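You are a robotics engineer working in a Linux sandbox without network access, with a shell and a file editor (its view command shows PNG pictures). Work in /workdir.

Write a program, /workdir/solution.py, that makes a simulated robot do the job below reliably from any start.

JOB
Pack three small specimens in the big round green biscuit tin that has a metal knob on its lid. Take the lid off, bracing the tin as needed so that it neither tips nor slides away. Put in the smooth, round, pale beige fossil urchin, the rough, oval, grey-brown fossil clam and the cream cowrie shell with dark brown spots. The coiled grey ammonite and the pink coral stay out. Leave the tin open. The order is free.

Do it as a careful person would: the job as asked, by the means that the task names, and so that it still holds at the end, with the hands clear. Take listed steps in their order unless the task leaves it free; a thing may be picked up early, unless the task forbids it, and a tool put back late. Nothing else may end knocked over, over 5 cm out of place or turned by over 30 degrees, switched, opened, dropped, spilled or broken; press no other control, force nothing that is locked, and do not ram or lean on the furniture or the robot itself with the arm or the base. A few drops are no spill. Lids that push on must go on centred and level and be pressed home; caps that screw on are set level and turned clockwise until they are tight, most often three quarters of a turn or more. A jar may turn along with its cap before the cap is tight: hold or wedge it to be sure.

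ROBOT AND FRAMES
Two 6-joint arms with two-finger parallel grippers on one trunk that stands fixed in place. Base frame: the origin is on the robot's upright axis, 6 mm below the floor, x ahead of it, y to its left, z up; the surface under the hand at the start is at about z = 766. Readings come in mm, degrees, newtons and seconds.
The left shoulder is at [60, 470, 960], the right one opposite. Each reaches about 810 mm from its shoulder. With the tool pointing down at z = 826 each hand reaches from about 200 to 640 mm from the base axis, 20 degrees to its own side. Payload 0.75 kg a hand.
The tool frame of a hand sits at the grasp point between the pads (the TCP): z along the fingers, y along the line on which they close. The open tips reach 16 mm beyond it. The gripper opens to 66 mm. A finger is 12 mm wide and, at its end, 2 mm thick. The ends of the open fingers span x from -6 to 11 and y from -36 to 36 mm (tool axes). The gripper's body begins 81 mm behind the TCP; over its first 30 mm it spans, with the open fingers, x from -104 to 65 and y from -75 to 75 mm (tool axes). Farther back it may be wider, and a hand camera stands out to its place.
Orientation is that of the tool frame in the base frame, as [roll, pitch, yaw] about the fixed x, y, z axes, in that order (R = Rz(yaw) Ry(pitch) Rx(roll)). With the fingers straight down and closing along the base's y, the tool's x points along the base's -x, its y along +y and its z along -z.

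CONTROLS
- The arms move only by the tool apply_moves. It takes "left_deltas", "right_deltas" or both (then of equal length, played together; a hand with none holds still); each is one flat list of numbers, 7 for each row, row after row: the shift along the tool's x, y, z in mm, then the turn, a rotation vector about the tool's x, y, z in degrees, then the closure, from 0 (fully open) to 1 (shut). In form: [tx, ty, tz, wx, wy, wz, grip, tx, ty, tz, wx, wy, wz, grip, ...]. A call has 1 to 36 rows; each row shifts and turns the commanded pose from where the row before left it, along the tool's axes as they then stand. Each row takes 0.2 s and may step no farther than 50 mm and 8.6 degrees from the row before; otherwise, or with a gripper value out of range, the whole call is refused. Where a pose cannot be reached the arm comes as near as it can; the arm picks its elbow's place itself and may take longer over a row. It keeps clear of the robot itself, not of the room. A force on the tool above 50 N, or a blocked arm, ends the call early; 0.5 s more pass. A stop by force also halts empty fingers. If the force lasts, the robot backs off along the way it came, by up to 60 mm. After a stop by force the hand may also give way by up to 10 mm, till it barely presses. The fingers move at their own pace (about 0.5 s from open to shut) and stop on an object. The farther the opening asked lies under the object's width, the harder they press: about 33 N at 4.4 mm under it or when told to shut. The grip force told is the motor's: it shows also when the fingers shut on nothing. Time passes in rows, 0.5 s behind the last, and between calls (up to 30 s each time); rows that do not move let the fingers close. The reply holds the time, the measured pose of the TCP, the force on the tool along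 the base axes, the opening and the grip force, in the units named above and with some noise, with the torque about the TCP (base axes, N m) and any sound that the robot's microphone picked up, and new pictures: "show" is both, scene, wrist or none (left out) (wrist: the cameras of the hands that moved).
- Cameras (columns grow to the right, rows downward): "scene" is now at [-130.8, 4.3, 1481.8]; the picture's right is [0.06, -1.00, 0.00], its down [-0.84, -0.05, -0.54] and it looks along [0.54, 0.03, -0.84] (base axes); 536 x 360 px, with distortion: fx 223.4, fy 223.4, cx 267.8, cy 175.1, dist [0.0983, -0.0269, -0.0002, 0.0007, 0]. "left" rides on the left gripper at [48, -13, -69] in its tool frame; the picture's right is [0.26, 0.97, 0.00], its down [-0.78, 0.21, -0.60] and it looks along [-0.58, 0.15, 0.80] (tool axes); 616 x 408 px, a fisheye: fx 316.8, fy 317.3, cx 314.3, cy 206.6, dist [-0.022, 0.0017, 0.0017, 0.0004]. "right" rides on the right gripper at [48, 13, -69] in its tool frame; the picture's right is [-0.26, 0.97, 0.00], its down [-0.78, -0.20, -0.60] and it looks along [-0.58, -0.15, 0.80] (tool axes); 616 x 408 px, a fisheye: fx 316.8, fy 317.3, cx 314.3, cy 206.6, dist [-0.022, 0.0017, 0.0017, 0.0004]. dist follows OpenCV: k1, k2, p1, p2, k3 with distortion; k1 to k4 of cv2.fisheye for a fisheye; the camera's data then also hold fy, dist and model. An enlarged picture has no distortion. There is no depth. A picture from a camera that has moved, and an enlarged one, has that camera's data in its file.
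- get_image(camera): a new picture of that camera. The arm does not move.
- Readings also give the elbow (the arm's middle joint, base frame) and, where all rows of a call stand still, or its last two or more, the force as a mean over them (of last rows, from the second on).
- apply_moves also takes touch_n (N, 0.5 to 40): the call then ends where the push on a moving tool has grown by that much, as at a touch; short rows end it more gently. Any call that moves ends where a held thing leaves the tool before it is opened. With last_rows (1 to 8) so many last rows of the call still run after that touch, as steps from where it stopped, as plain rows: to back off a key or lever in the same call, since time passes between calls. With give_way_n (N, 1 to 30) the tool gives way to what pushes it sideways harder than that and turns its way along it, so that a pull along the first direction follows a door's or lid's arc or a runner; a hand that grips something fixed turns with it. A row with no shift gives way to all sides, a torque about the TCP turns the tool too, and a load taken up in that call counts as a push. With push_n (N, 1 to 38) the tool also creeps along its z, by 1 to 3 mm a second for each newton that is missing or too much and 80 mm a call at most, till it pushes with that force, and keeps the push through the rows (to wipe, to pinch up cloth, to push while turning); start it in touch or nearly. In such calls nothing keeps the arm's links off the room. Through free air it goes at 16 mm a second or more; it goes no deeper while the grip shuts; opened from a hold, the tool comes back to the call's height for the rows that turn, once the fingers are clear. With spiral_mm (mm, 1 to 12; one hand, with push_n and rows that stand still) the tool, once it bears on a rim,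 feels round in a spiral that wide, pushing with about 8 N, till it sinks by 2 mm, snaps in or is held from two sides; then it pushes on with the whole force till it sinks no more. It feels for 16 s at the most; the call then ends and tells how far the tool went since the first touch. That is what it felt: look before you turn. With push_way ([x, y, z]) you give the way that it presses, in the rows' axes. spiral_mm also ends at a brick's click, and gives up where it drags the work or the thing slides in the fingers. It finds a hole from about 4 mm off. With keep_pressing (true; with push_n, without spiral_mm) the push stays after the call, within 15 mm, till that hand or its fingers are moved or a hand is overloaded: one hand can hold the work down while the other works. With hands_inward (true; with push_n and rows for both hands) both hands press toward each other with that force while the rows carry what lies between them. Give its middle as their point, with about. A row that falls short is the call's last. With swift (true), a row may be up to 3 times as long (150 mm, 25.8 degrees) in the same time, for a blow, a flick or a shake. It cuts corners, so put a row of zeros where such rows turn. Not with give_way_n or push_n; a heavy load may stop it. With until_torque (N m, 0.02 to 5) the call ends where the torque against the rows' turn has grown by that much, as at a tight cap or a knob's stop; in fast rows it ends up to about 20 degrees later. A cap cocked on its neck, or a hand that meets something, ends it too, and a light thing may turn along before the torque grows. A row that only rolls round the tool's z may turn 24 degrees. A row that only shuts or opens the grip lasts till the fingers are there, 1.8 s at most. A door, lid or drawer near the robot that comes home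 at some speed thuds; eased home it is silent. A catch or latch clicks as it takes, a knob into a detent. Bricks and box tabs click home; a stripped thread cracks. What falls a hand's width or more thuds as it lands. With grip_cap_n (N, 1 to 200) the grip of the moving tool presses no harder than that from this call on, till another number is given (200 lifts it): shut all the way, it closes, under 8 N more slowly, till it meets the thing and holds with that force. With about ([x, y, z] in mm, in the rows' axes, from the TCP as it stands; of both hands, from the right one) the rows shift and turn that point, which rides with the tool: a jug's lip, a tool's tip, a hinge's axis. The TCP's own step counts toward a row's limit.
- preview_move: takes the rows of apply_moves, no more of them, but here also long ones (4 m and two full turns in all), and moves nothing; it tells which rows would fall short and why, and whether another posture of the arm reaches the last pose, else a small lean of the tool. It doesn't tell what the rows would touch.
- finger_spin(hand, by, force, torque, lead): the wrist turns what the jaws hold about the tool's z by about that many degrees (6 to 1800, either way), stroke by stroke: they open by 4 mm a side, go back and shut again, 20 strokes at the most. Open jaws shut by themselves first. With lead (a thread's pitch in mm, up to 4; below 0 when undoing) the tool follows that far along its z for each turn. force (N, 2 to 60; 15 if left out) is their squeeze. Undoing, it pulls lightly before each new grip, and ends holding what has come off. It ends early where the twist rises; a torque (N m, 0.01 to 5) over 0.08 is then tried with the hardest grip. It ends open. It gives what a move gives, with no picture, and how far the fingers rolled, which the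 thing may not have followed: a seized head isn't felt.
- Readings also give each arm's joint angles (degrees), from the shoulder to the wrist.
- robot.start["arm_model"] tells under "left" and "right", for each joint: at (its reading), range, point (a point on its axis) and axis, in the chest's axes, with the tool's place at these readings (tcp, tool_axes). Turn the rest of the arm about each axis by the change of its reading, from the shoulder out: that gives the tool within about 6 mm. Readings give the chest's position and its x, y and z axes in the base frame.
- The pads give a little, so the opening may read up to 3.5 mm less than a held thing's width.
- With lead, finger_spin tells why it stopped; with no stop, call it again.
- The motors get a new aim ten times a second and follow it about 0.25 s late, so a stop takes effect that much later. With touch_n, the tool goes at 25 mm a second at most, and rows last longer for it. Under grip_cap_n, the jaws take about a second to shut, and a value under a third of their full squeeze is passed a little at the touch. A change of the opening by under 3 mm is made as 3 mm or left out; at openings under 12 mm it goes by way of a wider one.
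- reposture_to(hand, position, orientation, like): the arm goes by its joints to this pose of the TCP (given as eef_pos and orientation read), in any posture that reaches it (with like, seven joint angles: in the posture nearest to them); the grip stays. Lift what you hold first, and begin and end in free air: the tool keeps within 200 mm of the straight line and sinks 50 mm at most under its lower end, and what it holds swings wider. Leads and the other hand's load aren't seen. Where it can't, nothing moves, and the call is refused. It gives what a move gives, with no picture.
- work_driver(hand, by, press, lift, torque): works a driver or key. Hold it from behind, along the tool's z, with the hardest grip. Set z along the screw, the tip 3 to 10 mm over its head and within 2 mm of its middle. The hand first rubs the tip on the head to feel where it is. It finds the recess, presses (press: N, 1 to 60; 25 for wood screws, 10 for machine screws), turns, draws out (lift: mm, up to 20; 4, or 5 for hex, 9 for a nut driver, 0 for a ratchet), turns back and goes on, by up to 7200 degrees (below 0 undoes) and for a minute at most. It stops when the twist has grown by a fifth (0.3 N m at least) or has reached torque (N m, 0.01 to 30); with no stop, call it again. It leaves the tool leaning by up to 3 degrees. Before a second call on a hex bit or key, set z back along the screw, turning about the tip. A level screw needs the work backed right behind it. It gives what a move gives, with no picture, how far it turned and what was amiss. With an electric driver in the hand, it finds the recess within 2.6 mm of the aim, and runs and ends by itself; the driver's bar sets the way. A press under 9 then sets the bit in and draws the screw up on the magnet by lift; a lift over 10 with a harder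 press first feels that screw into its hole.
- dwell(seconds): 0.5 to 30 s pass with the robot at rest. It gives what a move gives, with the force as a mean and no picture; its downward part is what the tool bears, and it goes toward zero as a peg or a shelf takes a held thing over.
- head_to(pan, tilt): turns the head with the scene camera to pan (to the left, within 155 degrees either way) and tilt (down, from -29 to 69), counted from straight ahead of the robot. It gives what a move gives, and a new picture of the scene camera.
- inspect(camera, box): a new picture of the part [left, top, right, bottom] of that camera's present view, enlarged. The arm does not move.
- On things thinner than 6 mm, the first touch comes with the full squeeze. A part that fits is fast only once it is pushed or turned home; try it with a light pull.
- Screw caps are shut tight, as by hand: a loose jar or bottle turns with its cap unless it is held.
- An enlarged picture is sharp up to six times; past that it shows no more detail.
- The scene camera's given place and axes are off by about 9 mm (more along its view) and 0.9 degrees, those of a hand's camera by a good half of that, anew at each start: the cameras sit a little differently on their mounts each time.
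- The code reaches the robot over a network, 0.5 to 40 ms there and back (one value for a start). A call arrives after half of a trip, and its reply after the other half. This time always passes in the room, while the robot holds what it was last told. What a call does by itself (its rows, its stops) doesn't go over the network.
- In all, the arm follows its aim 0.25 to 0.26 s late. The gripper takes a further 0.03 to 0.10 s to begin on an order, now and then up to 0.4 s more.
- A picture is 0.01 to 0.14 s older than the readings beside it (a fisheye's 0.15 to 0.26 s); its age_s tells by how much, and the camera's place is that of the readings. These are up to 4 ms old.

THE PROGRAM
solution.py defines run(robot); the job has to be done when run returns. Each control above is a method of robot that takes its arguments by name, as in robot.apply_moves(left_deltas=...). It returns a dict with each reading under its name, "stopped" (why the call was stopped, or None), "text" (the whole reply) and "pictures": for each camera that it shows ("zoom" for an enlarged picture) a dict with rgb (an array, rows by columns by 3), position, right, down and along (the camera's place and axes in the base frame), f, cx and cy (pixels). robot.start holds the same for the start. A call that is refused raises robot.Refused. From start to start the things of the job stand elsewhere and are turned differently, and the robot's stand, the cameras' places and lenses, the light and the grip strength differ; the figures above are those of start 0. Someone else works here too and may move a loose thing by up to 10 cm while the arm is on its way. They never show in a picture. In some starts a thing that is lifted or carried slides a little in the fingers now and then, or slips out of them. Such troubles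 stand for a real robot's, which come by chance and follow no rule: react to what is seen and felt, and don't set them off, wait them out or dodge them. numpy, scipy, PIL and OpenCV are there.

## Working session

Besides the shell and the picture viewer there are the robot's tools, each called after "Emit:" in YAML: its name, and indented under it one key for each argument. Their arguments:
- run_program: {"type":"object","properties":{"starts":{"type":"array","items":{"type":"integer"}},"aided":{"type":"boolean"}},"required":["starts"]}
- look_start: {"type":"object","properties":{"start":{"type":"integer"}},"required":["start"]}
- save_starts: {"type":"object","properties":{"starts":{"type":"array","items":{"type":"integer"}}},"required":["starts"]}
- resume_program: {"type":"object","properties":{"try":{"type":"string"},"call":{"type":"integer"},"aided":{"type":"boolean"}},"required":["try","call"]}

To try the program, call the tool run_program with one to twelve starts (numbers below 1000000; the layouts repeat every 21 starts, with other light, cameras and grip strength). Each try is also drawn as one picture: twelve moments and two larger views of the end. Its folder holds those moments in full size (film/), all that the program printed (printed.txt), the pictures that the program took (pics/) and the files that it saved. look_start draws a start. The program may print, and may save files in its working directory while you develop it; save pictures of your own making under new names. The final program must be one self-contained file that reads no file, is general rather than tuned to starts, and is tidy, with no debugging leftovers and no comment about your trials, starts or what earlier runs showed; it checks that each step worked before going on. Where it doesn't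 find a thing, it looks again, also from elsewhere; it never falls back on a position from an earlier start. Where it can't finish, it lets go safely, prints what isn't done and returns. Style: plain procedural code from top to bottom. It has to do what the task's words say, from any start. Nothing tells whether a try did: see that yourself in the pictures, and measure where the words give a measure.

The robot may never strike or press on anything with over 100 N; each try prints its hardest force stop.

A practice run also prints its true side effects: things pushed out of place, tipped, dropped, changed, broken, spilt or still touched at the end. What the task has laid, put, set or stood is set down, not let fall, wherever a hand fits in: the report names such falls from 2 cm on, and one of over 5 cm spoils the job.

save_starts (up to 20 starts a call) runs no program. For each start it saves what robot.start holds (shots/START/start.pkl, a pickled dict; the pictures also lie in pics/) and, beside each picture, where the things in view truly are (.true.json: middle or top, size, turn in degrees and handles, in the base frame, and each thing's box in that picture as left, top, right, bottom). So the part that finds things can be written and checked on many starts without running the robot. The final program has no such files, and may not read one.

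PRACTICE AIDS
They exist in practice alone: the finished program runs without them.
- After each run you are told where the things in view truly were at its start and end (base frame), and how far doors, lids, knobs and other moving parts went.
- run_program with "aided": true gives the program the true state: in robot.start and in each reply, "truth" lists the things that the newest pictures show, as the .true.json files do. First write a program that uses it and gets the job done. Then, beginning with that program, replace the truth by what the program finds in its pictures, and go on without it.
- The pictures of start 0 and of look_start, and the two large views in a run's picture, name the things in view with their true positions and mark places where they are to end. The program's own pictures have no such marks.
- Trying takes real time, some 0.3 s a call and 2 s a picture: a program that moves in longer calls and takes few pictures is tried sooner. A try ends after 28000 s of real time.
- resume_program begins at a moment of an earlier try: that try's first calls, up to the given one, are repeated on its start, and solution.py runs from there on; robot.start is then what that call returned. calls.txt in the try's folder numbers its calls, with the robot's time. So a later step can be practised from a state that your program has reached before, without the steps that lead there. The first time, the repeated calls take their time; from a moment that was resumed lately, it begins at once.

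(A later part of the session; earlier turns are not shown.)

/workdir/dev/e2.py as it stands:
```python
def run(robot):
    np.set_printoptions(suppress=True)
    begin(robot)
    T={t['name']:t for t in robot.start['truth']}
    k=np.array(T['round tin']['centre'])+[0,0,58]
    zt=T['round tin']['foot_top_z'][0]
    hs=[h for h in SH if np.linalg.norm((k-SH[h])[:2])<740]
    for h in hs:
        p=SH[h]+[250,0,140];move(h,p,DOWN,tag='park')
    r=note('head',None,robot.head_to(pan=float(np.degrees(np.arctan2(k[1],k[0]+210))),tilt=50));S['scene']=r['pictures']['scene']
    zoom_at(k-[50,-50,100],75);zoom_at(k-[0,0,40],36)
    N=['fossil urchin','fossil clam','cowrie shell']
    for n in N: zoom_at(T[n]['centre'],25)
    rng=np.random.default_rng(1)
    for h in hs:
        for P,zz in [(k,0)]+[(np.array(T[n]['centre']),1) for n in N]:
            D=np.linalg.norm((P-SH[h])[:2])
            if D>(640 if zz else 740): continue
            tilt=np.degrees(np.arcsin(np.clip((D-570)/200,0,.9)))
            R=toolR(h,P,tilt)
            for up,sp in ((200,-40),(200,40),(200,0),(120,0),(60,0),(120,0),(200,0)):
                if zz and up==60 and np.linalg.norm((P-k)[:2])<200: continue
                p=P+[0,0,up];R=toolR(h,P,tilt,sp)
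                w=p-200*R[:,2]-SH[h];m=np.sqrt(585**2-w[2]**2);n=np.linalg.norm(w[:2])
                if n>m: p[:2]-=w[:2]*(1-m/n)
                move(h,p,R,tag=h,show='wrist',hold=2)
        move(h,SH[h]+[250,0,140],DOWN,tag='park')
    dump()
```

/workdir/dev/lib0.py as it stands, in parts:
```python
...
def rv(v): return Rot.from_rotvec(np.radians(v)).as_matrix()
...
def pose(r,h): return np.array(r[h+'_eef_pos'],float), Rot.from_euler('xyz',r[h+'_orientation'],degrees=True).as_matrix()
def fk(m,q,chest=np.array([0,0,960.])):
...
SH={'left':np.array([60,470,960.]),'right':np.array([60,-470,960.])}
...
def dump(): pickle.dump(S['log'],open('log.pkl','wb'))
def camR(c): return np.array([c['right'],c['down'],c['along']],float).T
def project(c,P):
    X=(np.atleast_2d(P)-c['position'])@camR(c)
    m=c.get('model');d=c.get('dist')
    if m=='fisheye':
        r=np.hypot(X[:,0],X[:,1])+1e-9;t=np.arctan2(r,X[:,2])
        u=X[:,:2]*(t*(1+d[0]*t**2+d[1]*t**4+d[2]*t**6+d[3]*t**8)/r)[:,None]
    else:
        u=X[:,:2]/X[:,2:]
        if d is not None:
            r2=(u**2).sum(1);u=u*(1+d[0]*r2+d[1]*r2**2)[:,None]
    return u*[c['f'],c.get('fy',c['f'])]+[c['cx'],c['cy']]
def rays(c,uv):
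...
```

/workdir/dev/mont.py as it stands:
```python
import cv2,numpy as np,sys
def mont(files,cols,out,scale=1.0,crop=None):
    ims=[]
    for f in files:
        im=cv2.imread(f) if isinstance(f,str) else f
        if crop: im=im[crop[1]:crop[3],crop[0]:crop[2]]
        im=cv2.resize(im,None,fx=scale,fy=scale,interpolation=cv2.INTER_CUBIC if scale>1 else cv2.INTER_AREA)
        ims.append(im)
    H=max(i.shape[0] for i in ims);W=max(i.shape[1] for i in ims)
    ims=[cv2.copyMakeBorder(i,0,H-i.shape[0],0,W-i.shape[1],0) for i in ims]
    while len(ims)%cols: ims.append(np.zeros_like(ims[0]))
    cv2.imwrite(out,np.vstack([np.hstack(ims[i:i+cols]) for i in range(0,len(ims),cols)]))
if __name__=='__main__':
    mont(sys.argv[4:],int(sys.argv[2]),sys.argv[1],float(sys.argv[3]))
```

View /workdir/pics/m1.png

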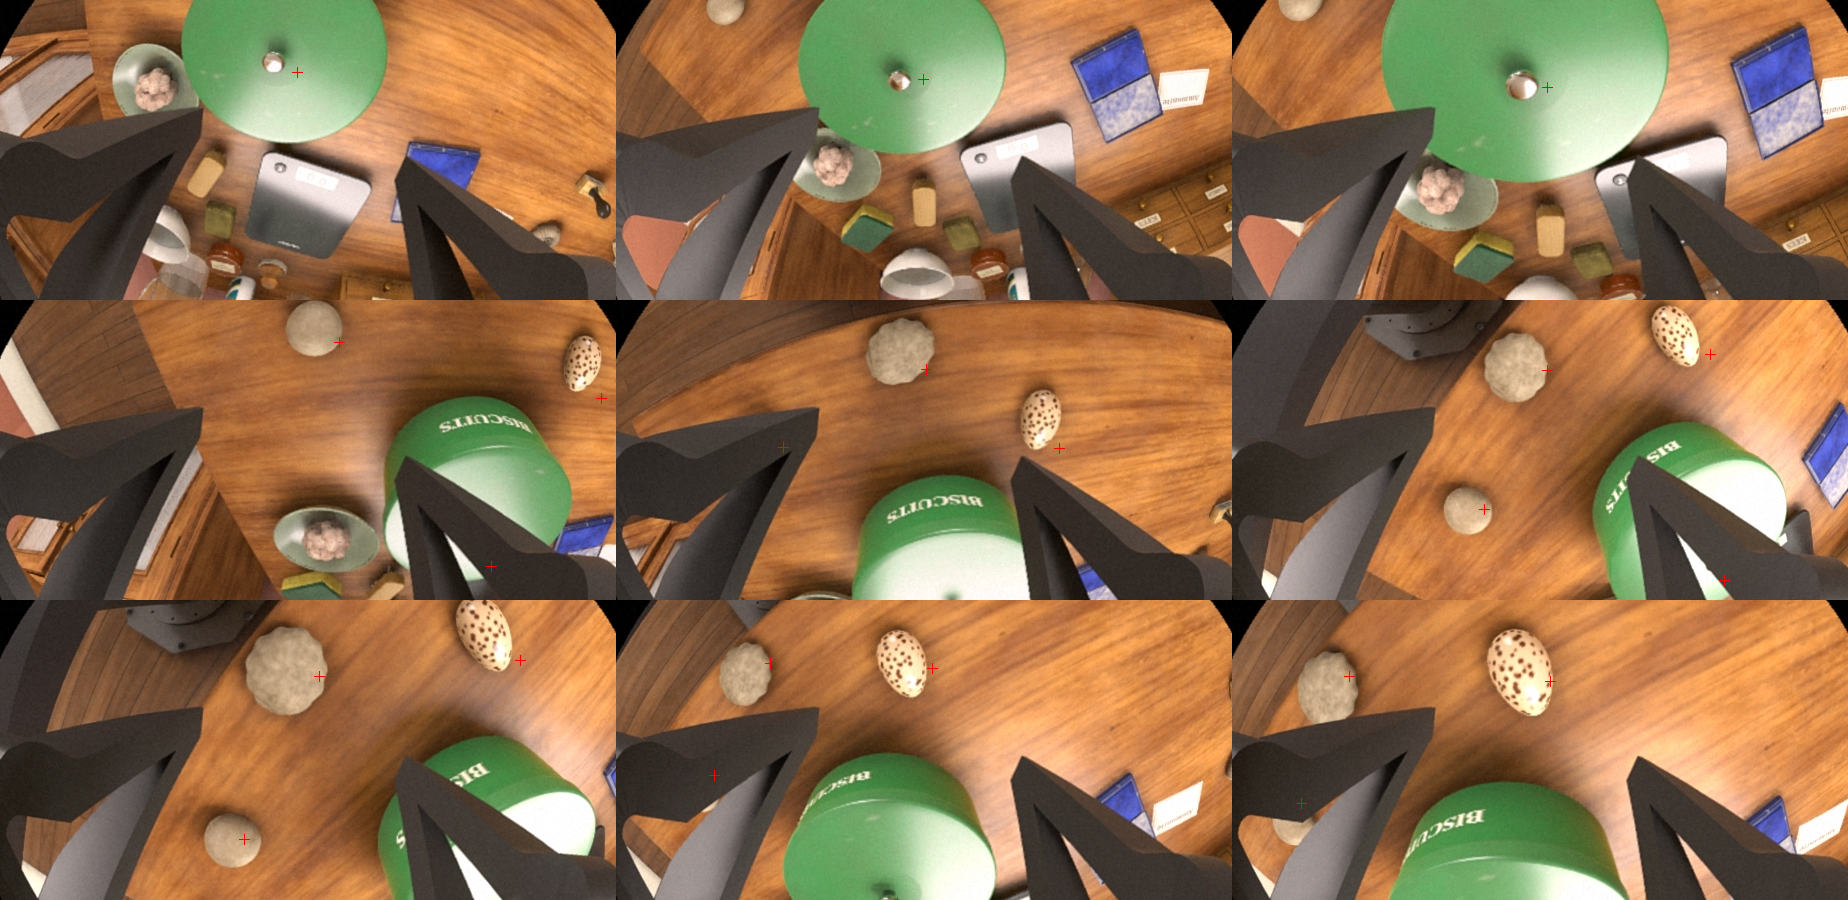

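```bash
cd /workdir; cat > dev/p0.py <<'E'
from lib0 import *
def unit(v): return v/np.linalg.norm(v)
def view_of(c,P,half,res):
    d=np.array(P,float)-c['position'];D=np.linalg.norm(d);a=d/D
    r=unit(np.cross(c['down'],a));n=int(half/res)
    v={'position':c['position'],'right':r,'down':np.cross(a,r),'along':a,'f':D/res,'cx':n,'cy':n}
    g=np.mgrid[0:2*n+1,0:2*n+1][::-1].reshape(2,-1).T
    uv=project(c,c['position']+rays(v,g)).reshape(2*n+1,2*n+1,2).astype(np.float32)
    v['rgb']=cv2.remap(c['rgb'],uv,None,cv2.INTER_LINEAR,borderMode=cv2.BORDER_REPLICATE)
    v['ok']=cv2.remap(c.get('ok',np.ones(c['rgb'].shape[:2],np.uint8)),uv,None,cv2.INTER_NEAREST)
    return v
def feats(rgb,s=1.0):
    l=np.log(cv2.GaussianBlur(rgb.astype(np.float32),(0,0),s)+8)
    return np.dstack([l.mean(2),1.5*(l[...,2]-l[...,0]),2*(l[...,1]-l[...,0])])
def ring_score(F,ok,E,tol=2):
    gx=cv2.Sobel(F,-1,1,0)/8;gy=cv2.Sobel(F,-1,0,1)/8
    tot=np.zeros(F.shape[:2],np.float32);N=32
    for a in np.arange(N)*2*np.pi/N:
        n=np.array([np.cos(a),np.sin(a)]);p=E@n/np.sqrt(n@E@n)
        al=np.linalg.norm(gx*n[0]+gy*n[1],axis=2);ac=np.linalg.norm(gx*n[1]-gy*n[0],axis=2)
        e=np.maximum(al-ac,0);e=(e/(e+.03)*ok).astype(np.float32)
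        e=cv2.dilate(e,cv2.getStructuringElement(2,(2*tol+1,)*2))
        tot+=cv2.warpAffine(e,np.array([[1,0,-p[0]],[0,1,-p[1]]]),e.shape[::-1])
    return cv2.GaussianBlur(tot/N,(0,0),1)
def trace(F,c,E,N=72):
    w,V=np.linalg.eigh(E);A=V@np.diag(np.sqrt(w))@V.T
    a=np.arange(N)*2*np.pi/N;dirs=np.c_[np.cos(a),np.sin(a)]@A
    s=np.arange(.7,1.35,.0125);P=(c+dirs[:,None]*s[None,:,None]).astype(np.float32)
    f=cv2.remap(F,P,None,cv2.INTER_LINEAR,borderMode=cv2.BORDER_REPLICATE)
    e=np.linalg.norm(np.gradient(f,axis=1),axis=2)/(.0125*np.linalg.norm(dirs,axis=1)[:,None]);e=e/(e+.05)
    J=.04*(np.arange(len(s))[:,None]-np.arange(len(s)))**2
    acc=np.zeros(len(s));back=[]
    for i in range(2*N):
        t=acc[None]-J;back.append(t.argmax(1));acc=t.max(1)+e[i%N]
    k=acc.argmax();path=np.zeros(N,int)
    for i in range(2*N-1,N//2-1,-1): path[i%N]=k;k=back[i][k]
    return P[np.arange(N),path],e[np.arange(N),path]
def shape_in(v,P,size,yaw):
    A=camR(v).T@rv([0,0,yaw])@np.diag(np.array(size)/2)*v['f']/np.linalg.norm(P-v['position'])
    return (A@A.T)[:2,:2]
def find(c,P,size,yaw,search=50):
    v=view_of(c,P,35+search,1.);F=feats(v['rgb']);E=shape_in(v,P,size,yaw)
    sc=ring_score(F,v['ok'],E);y,x=np.unravel_index(sc.argmax(),sc.shape)
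    pts,e=trace(F,np.array([x,y]),E);el=cv2.fitEllipse(pts)
    return v,pts,el,sc.max(),E
E
cat > dev/a1.py <<'E'
from p0 import *
from mont import *
out={};ims=[]
for s in (0,3,20):
  L=pickle.load(open(f'../runs/005_start{s}/log.pkl','rb'))
  T={t['name']:t for t in L[0][2]['truth']}
  for i,(t,c,r) in enumerate(L):
    if t not in SH or (s==0 and t=='right'): continue
    cam=r['pictures'][t]
    for n in ('fossil urchin','fossil clam','cowrie shell','lid'):
        th=T[n];P=np.array(th['centre']);size=th['size']
        if n=='lid':P=np.array(th['handles'][0]);size=[20,20,11]
        u=project(cam,P)[0]
        if not(0<u[0]<616 and 0<u[1]<408): continue
        v,pts,el,sc,E=find(cam,P,size,th['yaw'],40 if n!='lid' else 10)
        k=np.sqrt(el[1][0]*el[1][1]/4/np.sqrt(np.linalg.det(E)))
        im=v['rgb'][...,::-1].copy();cv2.polylines(im,[np.int32(pts*16)],True,(0,0,255) if sc>.62 else (255,0,0),1,16,4);cv2.putText(im,'%.2f %.2f'%(sc,k),(2,12),0,.4,(255,255,255));ims.append(im)
        if sc>.62: out.setdefault((s,t),[]).append((i,n,P,project(cam,cam['position']+rays(v,el[0]))[0],k,{k:x for k,x in cam.items() if k!='rgb'},r[t+'_joint angles'],pose(r,t)))
pickle.dump((out,L[0][2]['arm_model']),open('obs.pkl','wb'))
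mont(ims[::4],12,'../pics/m1.png');print(len(ims))
E
cd dev; time python3 a1.py
```

```text
321
real	0m10.806s
user	0m10.341s
sys	0m0.586s
```

View /workdir/pics/m1.png

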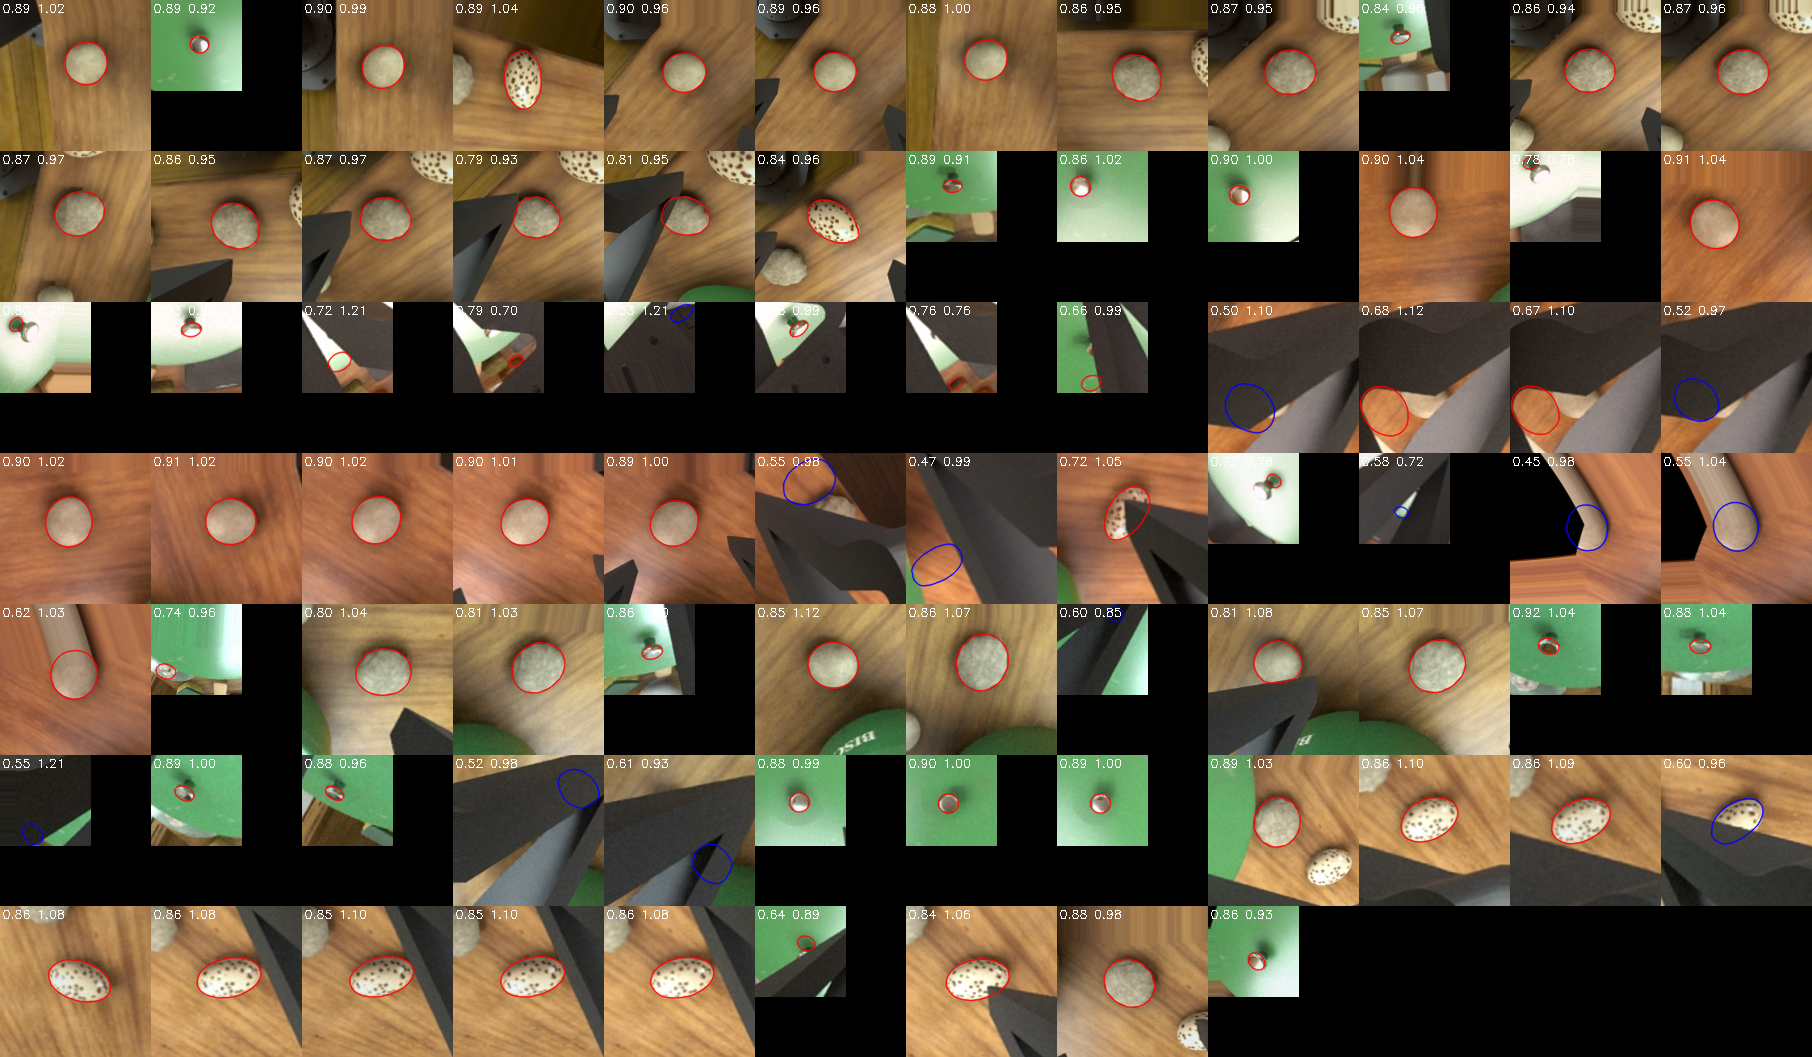

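```bash
cd /workdir/dev; sed -i 's/sc>.62/sc>.84/g' a1.py; python3 a1.py; cat > a2.py <<'E'
from p0 import *
np.set_printoptions(suppress=True,precision=1,linewidth=170)
out,M=pickle.load(open('obs.pkl','rb'))
for (s,h),O in out.items():
    m=M[h];pre=[]
    for i,n,P,uv,k,cam,q,(p,R) in O:
        _,_,pts,ax=fk(m,q);pts=np.delete(pts,2,0);ax=np.delete(ax,2,0)
        pre.append((np.cross(ax,p-pts).T*np.pi/180,ax.T,rays(cam,uv)[0]))
    def cor(x,o,pr):
        i,n,P,uv,k,cam,q,(p,R)=o;Jp,Jw,ray=pr
        dp=Jp@x[:6]+x[12:15]+R@x[18:21];w=Jw@x[:6]+x[15:18]+R@x[21:24];dR=rv(w)
        C=p+dp+dR@(cam['position']-p+R@x[6:9]);return dp,w,C,dR@rv(R@x[9:12])@ray
    for name,sig in (('joint',[3]*6+[4]*3+[.5]*3+[1e-3]*12),('base',[1e-3]*6+[4]*3+[.5]*3+[10]*3+[4]*3+[1e-3]*6),('tool',[1e-3]*6+[4]*3+[.5]*3+[1e-3]*6+[10]*3+[4]*3),('all',[3]*6+[4]*3+[.5]*3+([10]*3+[3]*3)*2)):
        sig=np.array(sig)
        def f(z):
            x=z*sig;r=[]
            for o,pr in zip(O,pre):
                dp,w,C,ray=cor(x,o,pr);r+=list(np.cross(o[2]-C,ray))
            return np.r_[r,z*.7]
        z=least_squares(f,np.zeros(24),loss='soft_l1',f_scale=1.5).x;e=np.linalg.norm(f(z)[:-24].reshape(-1,3),axis=1);x=z*sig
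        print(s,h,name,len(O),'med/90',np.percentile(e,[50,90]),x[sig>.01])
    seen=set()
    for o,pr in list(zip(O,pre))[::len(O)//3]:
        dp,w,C,ray=cor(x,o,pr);print('    ',o[0],o[7][0],'dp',dp,'w',w,o[1],'k',round(o[4]*np.linalg.norm(o[2]-C)/np.linalg.norm(o[2]-o[5]['position']),3))
E
python3 a2.py
```

```text
321
0 left joint 42 med/90 [1.  1.8] [ -0.3   1.3  -0.9   1.7   0.3  -0.1   0.9   1.6 -17.9  -0.2  -0.3  -0. ]
0 left base 42 med/90 [1.2 1.7] [ -2.6  -2.1 -24.7  -1.    0.5   1.   -0.6   1.8 -10.4  -2.5   1.6   1.7]
0 left tool 42 med/90 [2.6 7.7] [ -0.1  -0.3  -1.8   0.   -0.   -0.   -0.4  -1.9 -13.3   0.9   0.1  -0.9]
0 left all 42 med/90 [0.6 1. ] [  0.2   1.6  -0.7   0.3  -0.2  -1.2  -0.1   0.5  -2.8  -0.1  -0.    0.    1.3   6.1  -1.3  -2.5   1.5   2.6  -3.4  -2.4 -21.5  -1.    0.9   0.6]
     9 [ 465.8  127.  1067.5] dp [-1.4 -0.8  9.7] w [-1.   1.2  0.7] fossil urchin k 1.049
     20 [317.8  30.9 843.5] dp [-1.1 -0.5  9.8] w [-0.8  1.7  0.7] fossil urchin k 1.02
     30 [286.2 231.7 973.1] dp [ 0.8 -2.4 14.8] w [-1.3  1.3  0.6] fossil urchin k 1.053
3 left joint 49 med/90 [1.2 2.9] [ 1.1  1.  -1.8 -3.9  2.2 -1.6 -5.2  8.2 -3.6 -0.1  0.8  0.1]
3 left base 49 med/90 [2.6 4.5] [ -1.5   3.9 -11.   -1.1   0.4  -1.    6.8   0.6  -6.7   3.3  -0.9  -4.7]
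3 left tool 49 med/90 [ 3.5 12.2] [-0.7  1.5 -0.4 -0.1  0.   0.1 -5.1  9.3 -3.2 -3.5  2.5  3.5]
3 left all 49 med/90 [0.9 1.8] [ 1.5  1.  -2.  -4.4  3.3 -0.7 -4.4  1.7  0.6  0.  -0.1  0.   8.2  3.9  0.8 -2.7  0.9  0.3 -1.9 -0.1 -2.2 -1.8  1.5  0.8]
     9 [ 488.3  130.9 1070.1] dp [4.2 6.6 2.5] w [ 4.2 -1.5 -0.9] fossil clam k 1.045
     23 [317.5  63.9 968. ] dp [8.2 6.2 5. ] w [ 2.9 -3.5 -3.3] fossil urchin k 1.088
     29 [315.7  67.1 963.6] dp [9.6 6.5 5. ] w [ 3.9 -2.2 -3.4] cowrie shell k 1.057
     35 [390.6 189.3 967. ] dp [10.1  7.   5.6] w [ 4.5 -0.1 -3.7] lid k 0.968
3 right joint 27 med/90 [0.6 1.2] [ 0.5 -1.3  1.2 -1.  -1.9  2.2 -1.3  5.5  0.5  0.8  0.4 -0. ]
3 right base 27 med/90 [0.7 1.5] [-2.9  3.9 12.4  0.2  0.4  3.2 -4.9  4.6 18.4  0.3 -3.   1.4]
3 right tool 27 med/90 [2.6 7.7] [-0.8  0.9 -1.   0.  -0.1  0.  -5.5  5.8 -6.2  2.1 -0.3  2. ]
3 right all 27 med/90 [0.4 1. ] [ 0.7 -0.3  0.2 -2.5 -1.   0.8 -0.7  0.8  0.   0.  -0.   0.  -3.8  2.9  2.2  1.2  0.6 -1.1 -0.3  1.8 -0.8  0.4  0.4  0.7]
     44 [373.6 -66.4 975.1] dp [-0.4  5.2  5. ] w [ 0.1 -1.8 -1.8] fossil urchin k 1.036
     49 [370.5 -69.8 887.4] dp [-1.6  5.   4.9] w [ 0.  -2.1 -1.1] fossil urchin k 1.024
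     54 [315.7  64.9 908.4] dp [-3.   5.9  5.9] w [ 0.7 -2.1 -1.8] fossil clam k 1.024
20 left joint 36 med/90 [0.8 1.6] [ -0.1   0.6   0.4   0.7  -1.    1.4 -12.1   3.6   2.6  -0.3  -0.4  -0.1]
20 left base 36 med/90 [1.  1.7] [-10.5   5.    5.9  -0.   -0.9  -0.7  -0.4  -3.7  -5.4  -0.2   0.6   0.9]
20 left tool 36 med/90 [1.4 3.2] [ -1.6   0.3   1.3  -0.   -0.   -0.  -11.6   1.9   8.6   0.1  -0.8  -1.7]
20 left all 36 med/90 [0.6 1.1] [ -0.5   1.7  -0.5   0.   -1.    1.1  -1.1   0.9   0.3  -0.   -0.   -0.   -5.5  -3.4   7.5   0.1   0.9  -1.  -10.3   3.3   2.   -0.3  -0.7  -1. ]
     16 [312.2 -29.6 982.6] dp [  2.5 -17.1  -7.7] w [-0.6  1.1  1.6] fossil urchin k 1.062
     23 [387.8  35.6 967.2] dp [12.3 -3.9 -8.9] w [0.4 0.3 1.6] fossil clam k 1.007
     28 [380.5 133.  965.5] dp [  5.5 -14.8  -6.6] w [-0.4  0.7  1.7] lid k 0.985
20 right joint 44 med/90 [0.7 1.3] [-0.2 -0.5  0.   0.7  0.5  2.3  1.2 -0.6 -0.5 -0.6 -0.   0.1]
20 right base 44 med/90 [0.9 1.4] [ 1.3  3.2 -0.7 -0.2 -0.   1.5  1.9 -1.9  3.9  0.5  1.4 -1.1]
20 right tool 44 med/90 [1.1 2.3] [ 0.3 -0.  -0.6 -0.  -0.   0.1  2.  -0.  -3.8 -1.3  0.2  2.4]
20 right all 44 med/90 [0.6 0.9] [ 0.1 -1.1 -0.3  1.2  1.1  1.3  0.7  0.   0.1 -0.  -0.   0.   5.7 -1.7 -7.2 -0.6  0.   0.3  3.1  1.3  0.8 -0.4 -0.8  1.3]
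     36 [ 439.3 -145.2 1066.1] dp [-4.5 -0.6  3.1] w [ 0.9 -0.2 -1.9] lid k 1.003
     41 [ 470.2 -119.2  970.9] dp [-3.1 -1.4  4.1] w [ 1.2  0.2 -2.2] lid k 1.001
     47 [322.8 -53.6 905.4] dp [-1.6 -2.6  2.8] w [ 1.2  0.8 -2.6] fossil urchin k 1.031
     54 [375.6  14.1 950.1] dp [-2.5 -3.3  4. ] w [ 1.3  1.  -2.1] fossil clam k 1.01
```

```bash
cd /workdir/dev; cat > a3.py <<'E'
from p0 import *
from mont import *
from scipy.ndimage import map_coordinates
np.set_printoptions(suppress=True,precision=1,linewidth=170)
def intool(d,h):
    c=dict(d['pictures'][h]);p,R=pose(d,h);c['position']=R.T@(c['position']-p)
    for k in('right','down','along'):c[k]=R.T@c[k]
    return c
d=pickle.load(open('../shots/0/start.pkl','rb'));c=intool(d,'left');print(c['position'],camR(c).round(4).tolist())
for y,U in ((-33,[(130,125),(219,112),(218,138),(160,272)]),(33,[(480,210),(409,157),(399,183),(417,310)])):
    r=rays(c,np.array(U,float));print(c['position']+r*((y-c['position'][1])/r[:,1])[:,None])
ims=[]
for s in (0,3,7,13):
    d=pickle.load(open(f'../shots/{s}/start.pkl','rb'))
    ims+=[d['pictures'][h]['rgb'][80:260,130:490,::-1] for h in SH]
mont(ims[:4],2,'../pics/m1.png',2)
E
python3 a3.py
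```

```text
[ 46.9 -12.9 -69.4] [[0.2577, -0.7747, -0.5774], [0.9662, 0.2067, 0.1537], [0.0001, -0.5974, 0.8019]]
[[ 28.5 -33.  -34.7]
 [  9.6 -33.   20. ]
 [ -1.1 -33.   23.6]
 [ -8.8 -33.  -28. ]]
[[ 18.9  33.  -18.5]
 [  6.5  33.   28.7]
 [ -4.   33.   27.1]
 [-14.8  33.  -21.4]]
```

View /workdir/pics/m1.png

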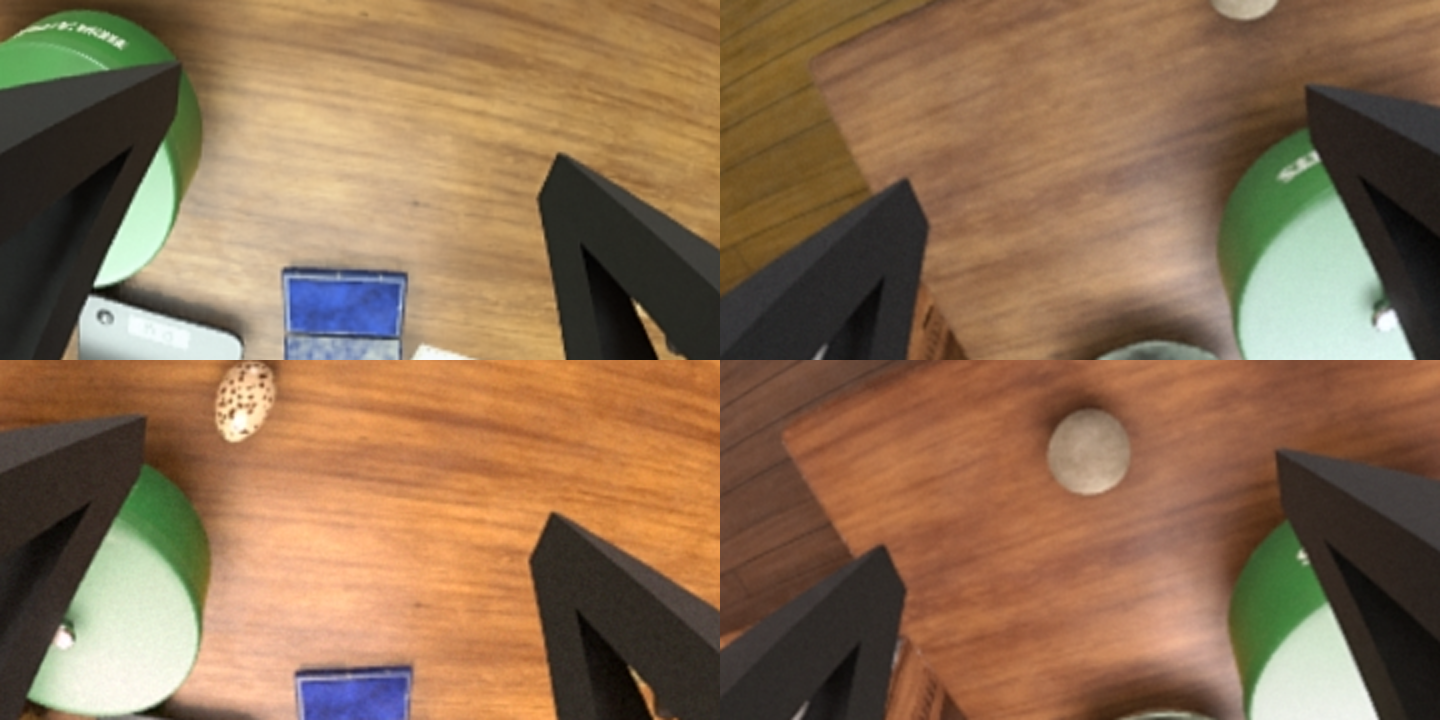

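```bash
cd /workdir/dev; cat > a3.py <<'E'
from p0 import *
from mont import *
from scipy.ndimage import map_coordinates
np.set_printoptions(suppress=True,precision=2,linewidth=170)
def intool(d,h):
    c=dict(d['pictures'][h]);p,R=pose(d,h);c['position']=R.T@(c['position']-p)
    for k in('right','down','along'):c[k]=R.T@c[k]
    return c
C=[(h,intool(pickle.load(open(f'../shots/{s}/start.pkl','rb')),h)) for s in range(40) for h in SH]
for h in SH: P=np.array([c['position'] for k,c in C if k==h]);print(P.mean(0),P.std(0),np.std([c['along'] for k,c in C if k==h],0)*57)
def at(g,uv): return map_coordinates(g,[uv[...,1],uv[...,0]],order=1,mode='nearest')
U=[np.array([(150,122),(219,112),(218,138),(180,226)],float),np.array([(465,199),(409,157),(399,183),(412,275)],float)]
obs=[]
for h,c in C:
    g=cv2.GaussianBlur(c['rgb'].astype(np.float32),(0,0),.8);o=[]
    for j,u in enumerate(U):
        if h=='right':u=u*[-1,1]+[628.6,0]
        t=np.linspace(.15,.85,12)[:,None];pts=np.vstack([u[i]+t*(u[i+1]-u[i]) for i in range(3)]);seg=np.repeat(range(3),12)
        n=np.array([unit(u[i+1]-u[i])[::-1]*[1,-1] for i in seg]);n*=np.sign(((pts-u.mean(0))*n).sum(1))[:,None]
        l=np.log(g.max(2)+10)
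        sh=np.mgrid[-40:41,-40:41].reshape(2,-1).T[:,None]
        sc=np.clip(at(l,pts+sh+2*n)-at(l,pts+sh-2*n),-.1,.3).mean(1);p=pts+sh[sc.argmax()]
        s=np.arange(-5,5.1,.25);pr=np.dstack([at(g[...,k],p[:,None]+n[:,None]*s[:,None]) for k in range(3)]);e=cv2.GaussianBlur(np.linalg.norm(np.gradient(pr,axis=1),axis=2),(9,1),2)
        p=p+n*s[e.argmax(1)][:,None]
        o.append(((-1 if j==0 else 1)*(1 if h=='left' else -1),seg,rays(c,p),sc.max()))
    if min(x[3] for x in o)>.24: obs.append((h,c['position'],o))
print(len(obs))
def model(z): return np.array([[z[0],z[1],-15],z[2:5],z[5:8],[z[8],z[9],-15]])
def res(Q,x,pos,o):
    r=[]
    for sg,seg,ry,_ in o:
        q=Q*[1,sg,1]-pos-x[:3]*3;N=np.cross(q[:-1],q[1:]);N/=np.linalg.norm(N,axis=1)[:,None]
        r.append(317*((ry@rv(x[3:]*.35).T)*N[seg]).sum(1))
    return np.r_[np.concatenate(r),x]
from scipy.sparse import lil_matrix
n=len(obs)
def f(z): return np.concatenate([res(model(z),z[10+6*i:16+6*i],pos,o) for i,(h,pos,o) in enumerate(obs)])
z=least_squares(f,np.r_[20,35,8,33,16,-2,33,16,-10,33,np.zeros(6*n)],loss='soft_l1',max_nfev=15).x
print(model(z));X=z[10:].reshape(-1,6)*([3]*3+[.35]*3)
for h in SH: k=[o[0]==h for o in obs];print(X[k].mean(0),X[k].std(0),abs(X[k]).max(0))
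print(np.percentile(abs(f(z).reshape(n,-1)[:,:72]),[50,90,99]))
E
time python3 a3.py
```

```text
[ 46.93 -12.99 -69.43] [0.16 0.15 0.17] [0.04 0.06 0.03]
[ 48.48  12.95 -69.93] [0.42 0.22 0.6 ] [0.05 0.06 0.04]
63
[[ 17.54  40.25 -15.  ]
 [  8.74  32.49  15.95]
 [ -0.95  32.28  15.23]
 [-10.51  34.68 -15.  ]]
[ 0.86  1.1   0.51  0.03  0.01 -0.1 ] [3.53 2.36 4.94 0.07 0.04 0.06] [ 7.8   6.18 10.29  0.27  0.09  0.23]
[-0.51 -0.05 -0.24 -0.06 -0.01  0.08] [3.58 2.32 5.01 0.08 0.06 0.08] [ 8.39  4.52 11.41  0.2   0.14  0.22]
[0.38 1.97 8.1 ]
real	0m28.671s
user	0m31.779s
sys	0m0.401s
```

```bash
cd /workdir/dev; python3 - <<'E'
from p0 import *
np.set_printoptions(suppress=True,precision=2,linewidth=170)
for s in (0,3,20):
  L=pickle.load(open(f'../runs/005_start{s}/log.pkl','rb'))
  for h in SH:
    A=np.array([np.r_[pose(r,h)[1].T@(r['pictures'][h]['position']-pose(r,h)[0]),57*pose(r,h)[1].T@r['pictures'][h]['along']] for t,c,r in L if t in(h,'start')])
    print(s,h,A[0,:3],A.mean(0),A.std(0))
E
sed -e 's/^def model(z).*/def model(z,far=0): return np.array([[z[0]+far*z[10],z[1],-15],z[2:5],z[5:8],[z[8]+far*z[11],33,-15]])/' -e 's/q=Q\*\[1,sg,1\]/q=model(Q,sg*pos[1]<0)*[1,sg,1]/' -e 's/res(model(z),z\[10+6\*i:16+6\*i\]/res(z,z[12+6*i:18+6*i]/' -e 's/-10,33,np.zeros/-10,33,0,0,np.zeros/' -e 's/print(model(z));X=z\[10:\]/print(model(z),model(z,1));X=z[12:]/' a3.py > a3b.py; echo 'print(np.median(f(z).reshape(n,-1)[[o[0]=="left" for o in obs],:72],0).reshape(6,12))' >> a3b.py; python3 a3b.py
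```

```text
0 left [ 46.88 -12.92 -69.37] [ 46.87 -12.99 -69.43 -32.91   8.78  45.7 ] [0.14 0.15 0.16 0.03 0.04 0.02]
0 right [ 48.57  12.72 -70.03] [ 48.5   12.94 -70.   -32.92  -8.73  45.71] [0.21 0.13 0.16 0.04 0.05 0.03]
3 left [ 47.09 -12.87 -69.61] [ 46.97 -13.02 -69.42 -32.86   8.72  45.75] [0.16 0.16 0.13 0.03 0.03 0.02]
3 right [ 48.69  12.96 -70.31] [ 48.52  12.96 -70.03 -32.88  -8.67  45.75] [0.17 0.15 0.16 0.02 0.03 0.02]
20 left [ 46.66 -13.05 -69.32] [ 46.92 -12.98 -69.46 -32.89   8.62  45.75] [0.17 0.16 0.16 0.03 0.03 0.02]
20 right [ 48.76  13.38 -69.78] [ 48.53  12.96 -70.   -32.85  -8.79  45.74] [0.15 0.17 0.14 0.02 0.02 0.02]
[ 46.93 -12.99 -69.43] [0.16 0.15 0.17] [0.04 0.06 0.03]
[ 48.48  12.95 -69.93] [0.42 0.22 0.6 ] [0.05 0.06 0.04]
63
[[ 18.13  37.67 -15.  ]
 [  8.83  32.13  15.25]
 [ -1.41  32.23  15.28]
 [ -6.64  33.   -15.  ]] [[ 16.65  37.67 -15.  ]
 [  8.83  32.13  15.25]
 [ -1.41  32.23  15.28]
 [ -8.73  33.   -15.  ]]
[ 0.29  1.1   0.74  0.01  0.01 -0.03] [3.4  2.52 4.88 0.08 0.05 0.07] [ 7.71  6.18 10.18  0.23  0.09  0.19]
[-1.1  -0.12 -0.01 -0.04 -0.02  0.02] [3.44 2.27 4.95 0.09 0.06 0.08] [ 7.93  4.5  11.32  0.2   0.14  0.21]
[0.37 1.58 6.58]
[[ 0.39  0.    0.37  0.28  0.07  0.03 -0.14 -0.2  -0.26 -0.49 -0.42 -0.09]
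 [-0.03  0.07  0.07  0.04  0.08  0.02 -0.05 -0.11 -0.06 -0.14 -0.15 -0.21]
 [-0.12 -0.05 -0.01  0.01  0.07  0.07  0.11  0.14  0.2   0.22  0.2   0.28]
 [ 0.62  0.42  0.46  0.33  0.15  0.16  0.04  0.    0.08  0.   -0.17 -0.32]
 [-0.17 -0.23 -0.28 -0.19 -0.11 -0.1  -0.09 -0.1  -0.13 -0.05 -0.05 -0.12]
 [ 0.02  0.04  0.03  0.    0.05  0.03  0.17  0.21  0.12  0.21  0.27  0.26]]
```

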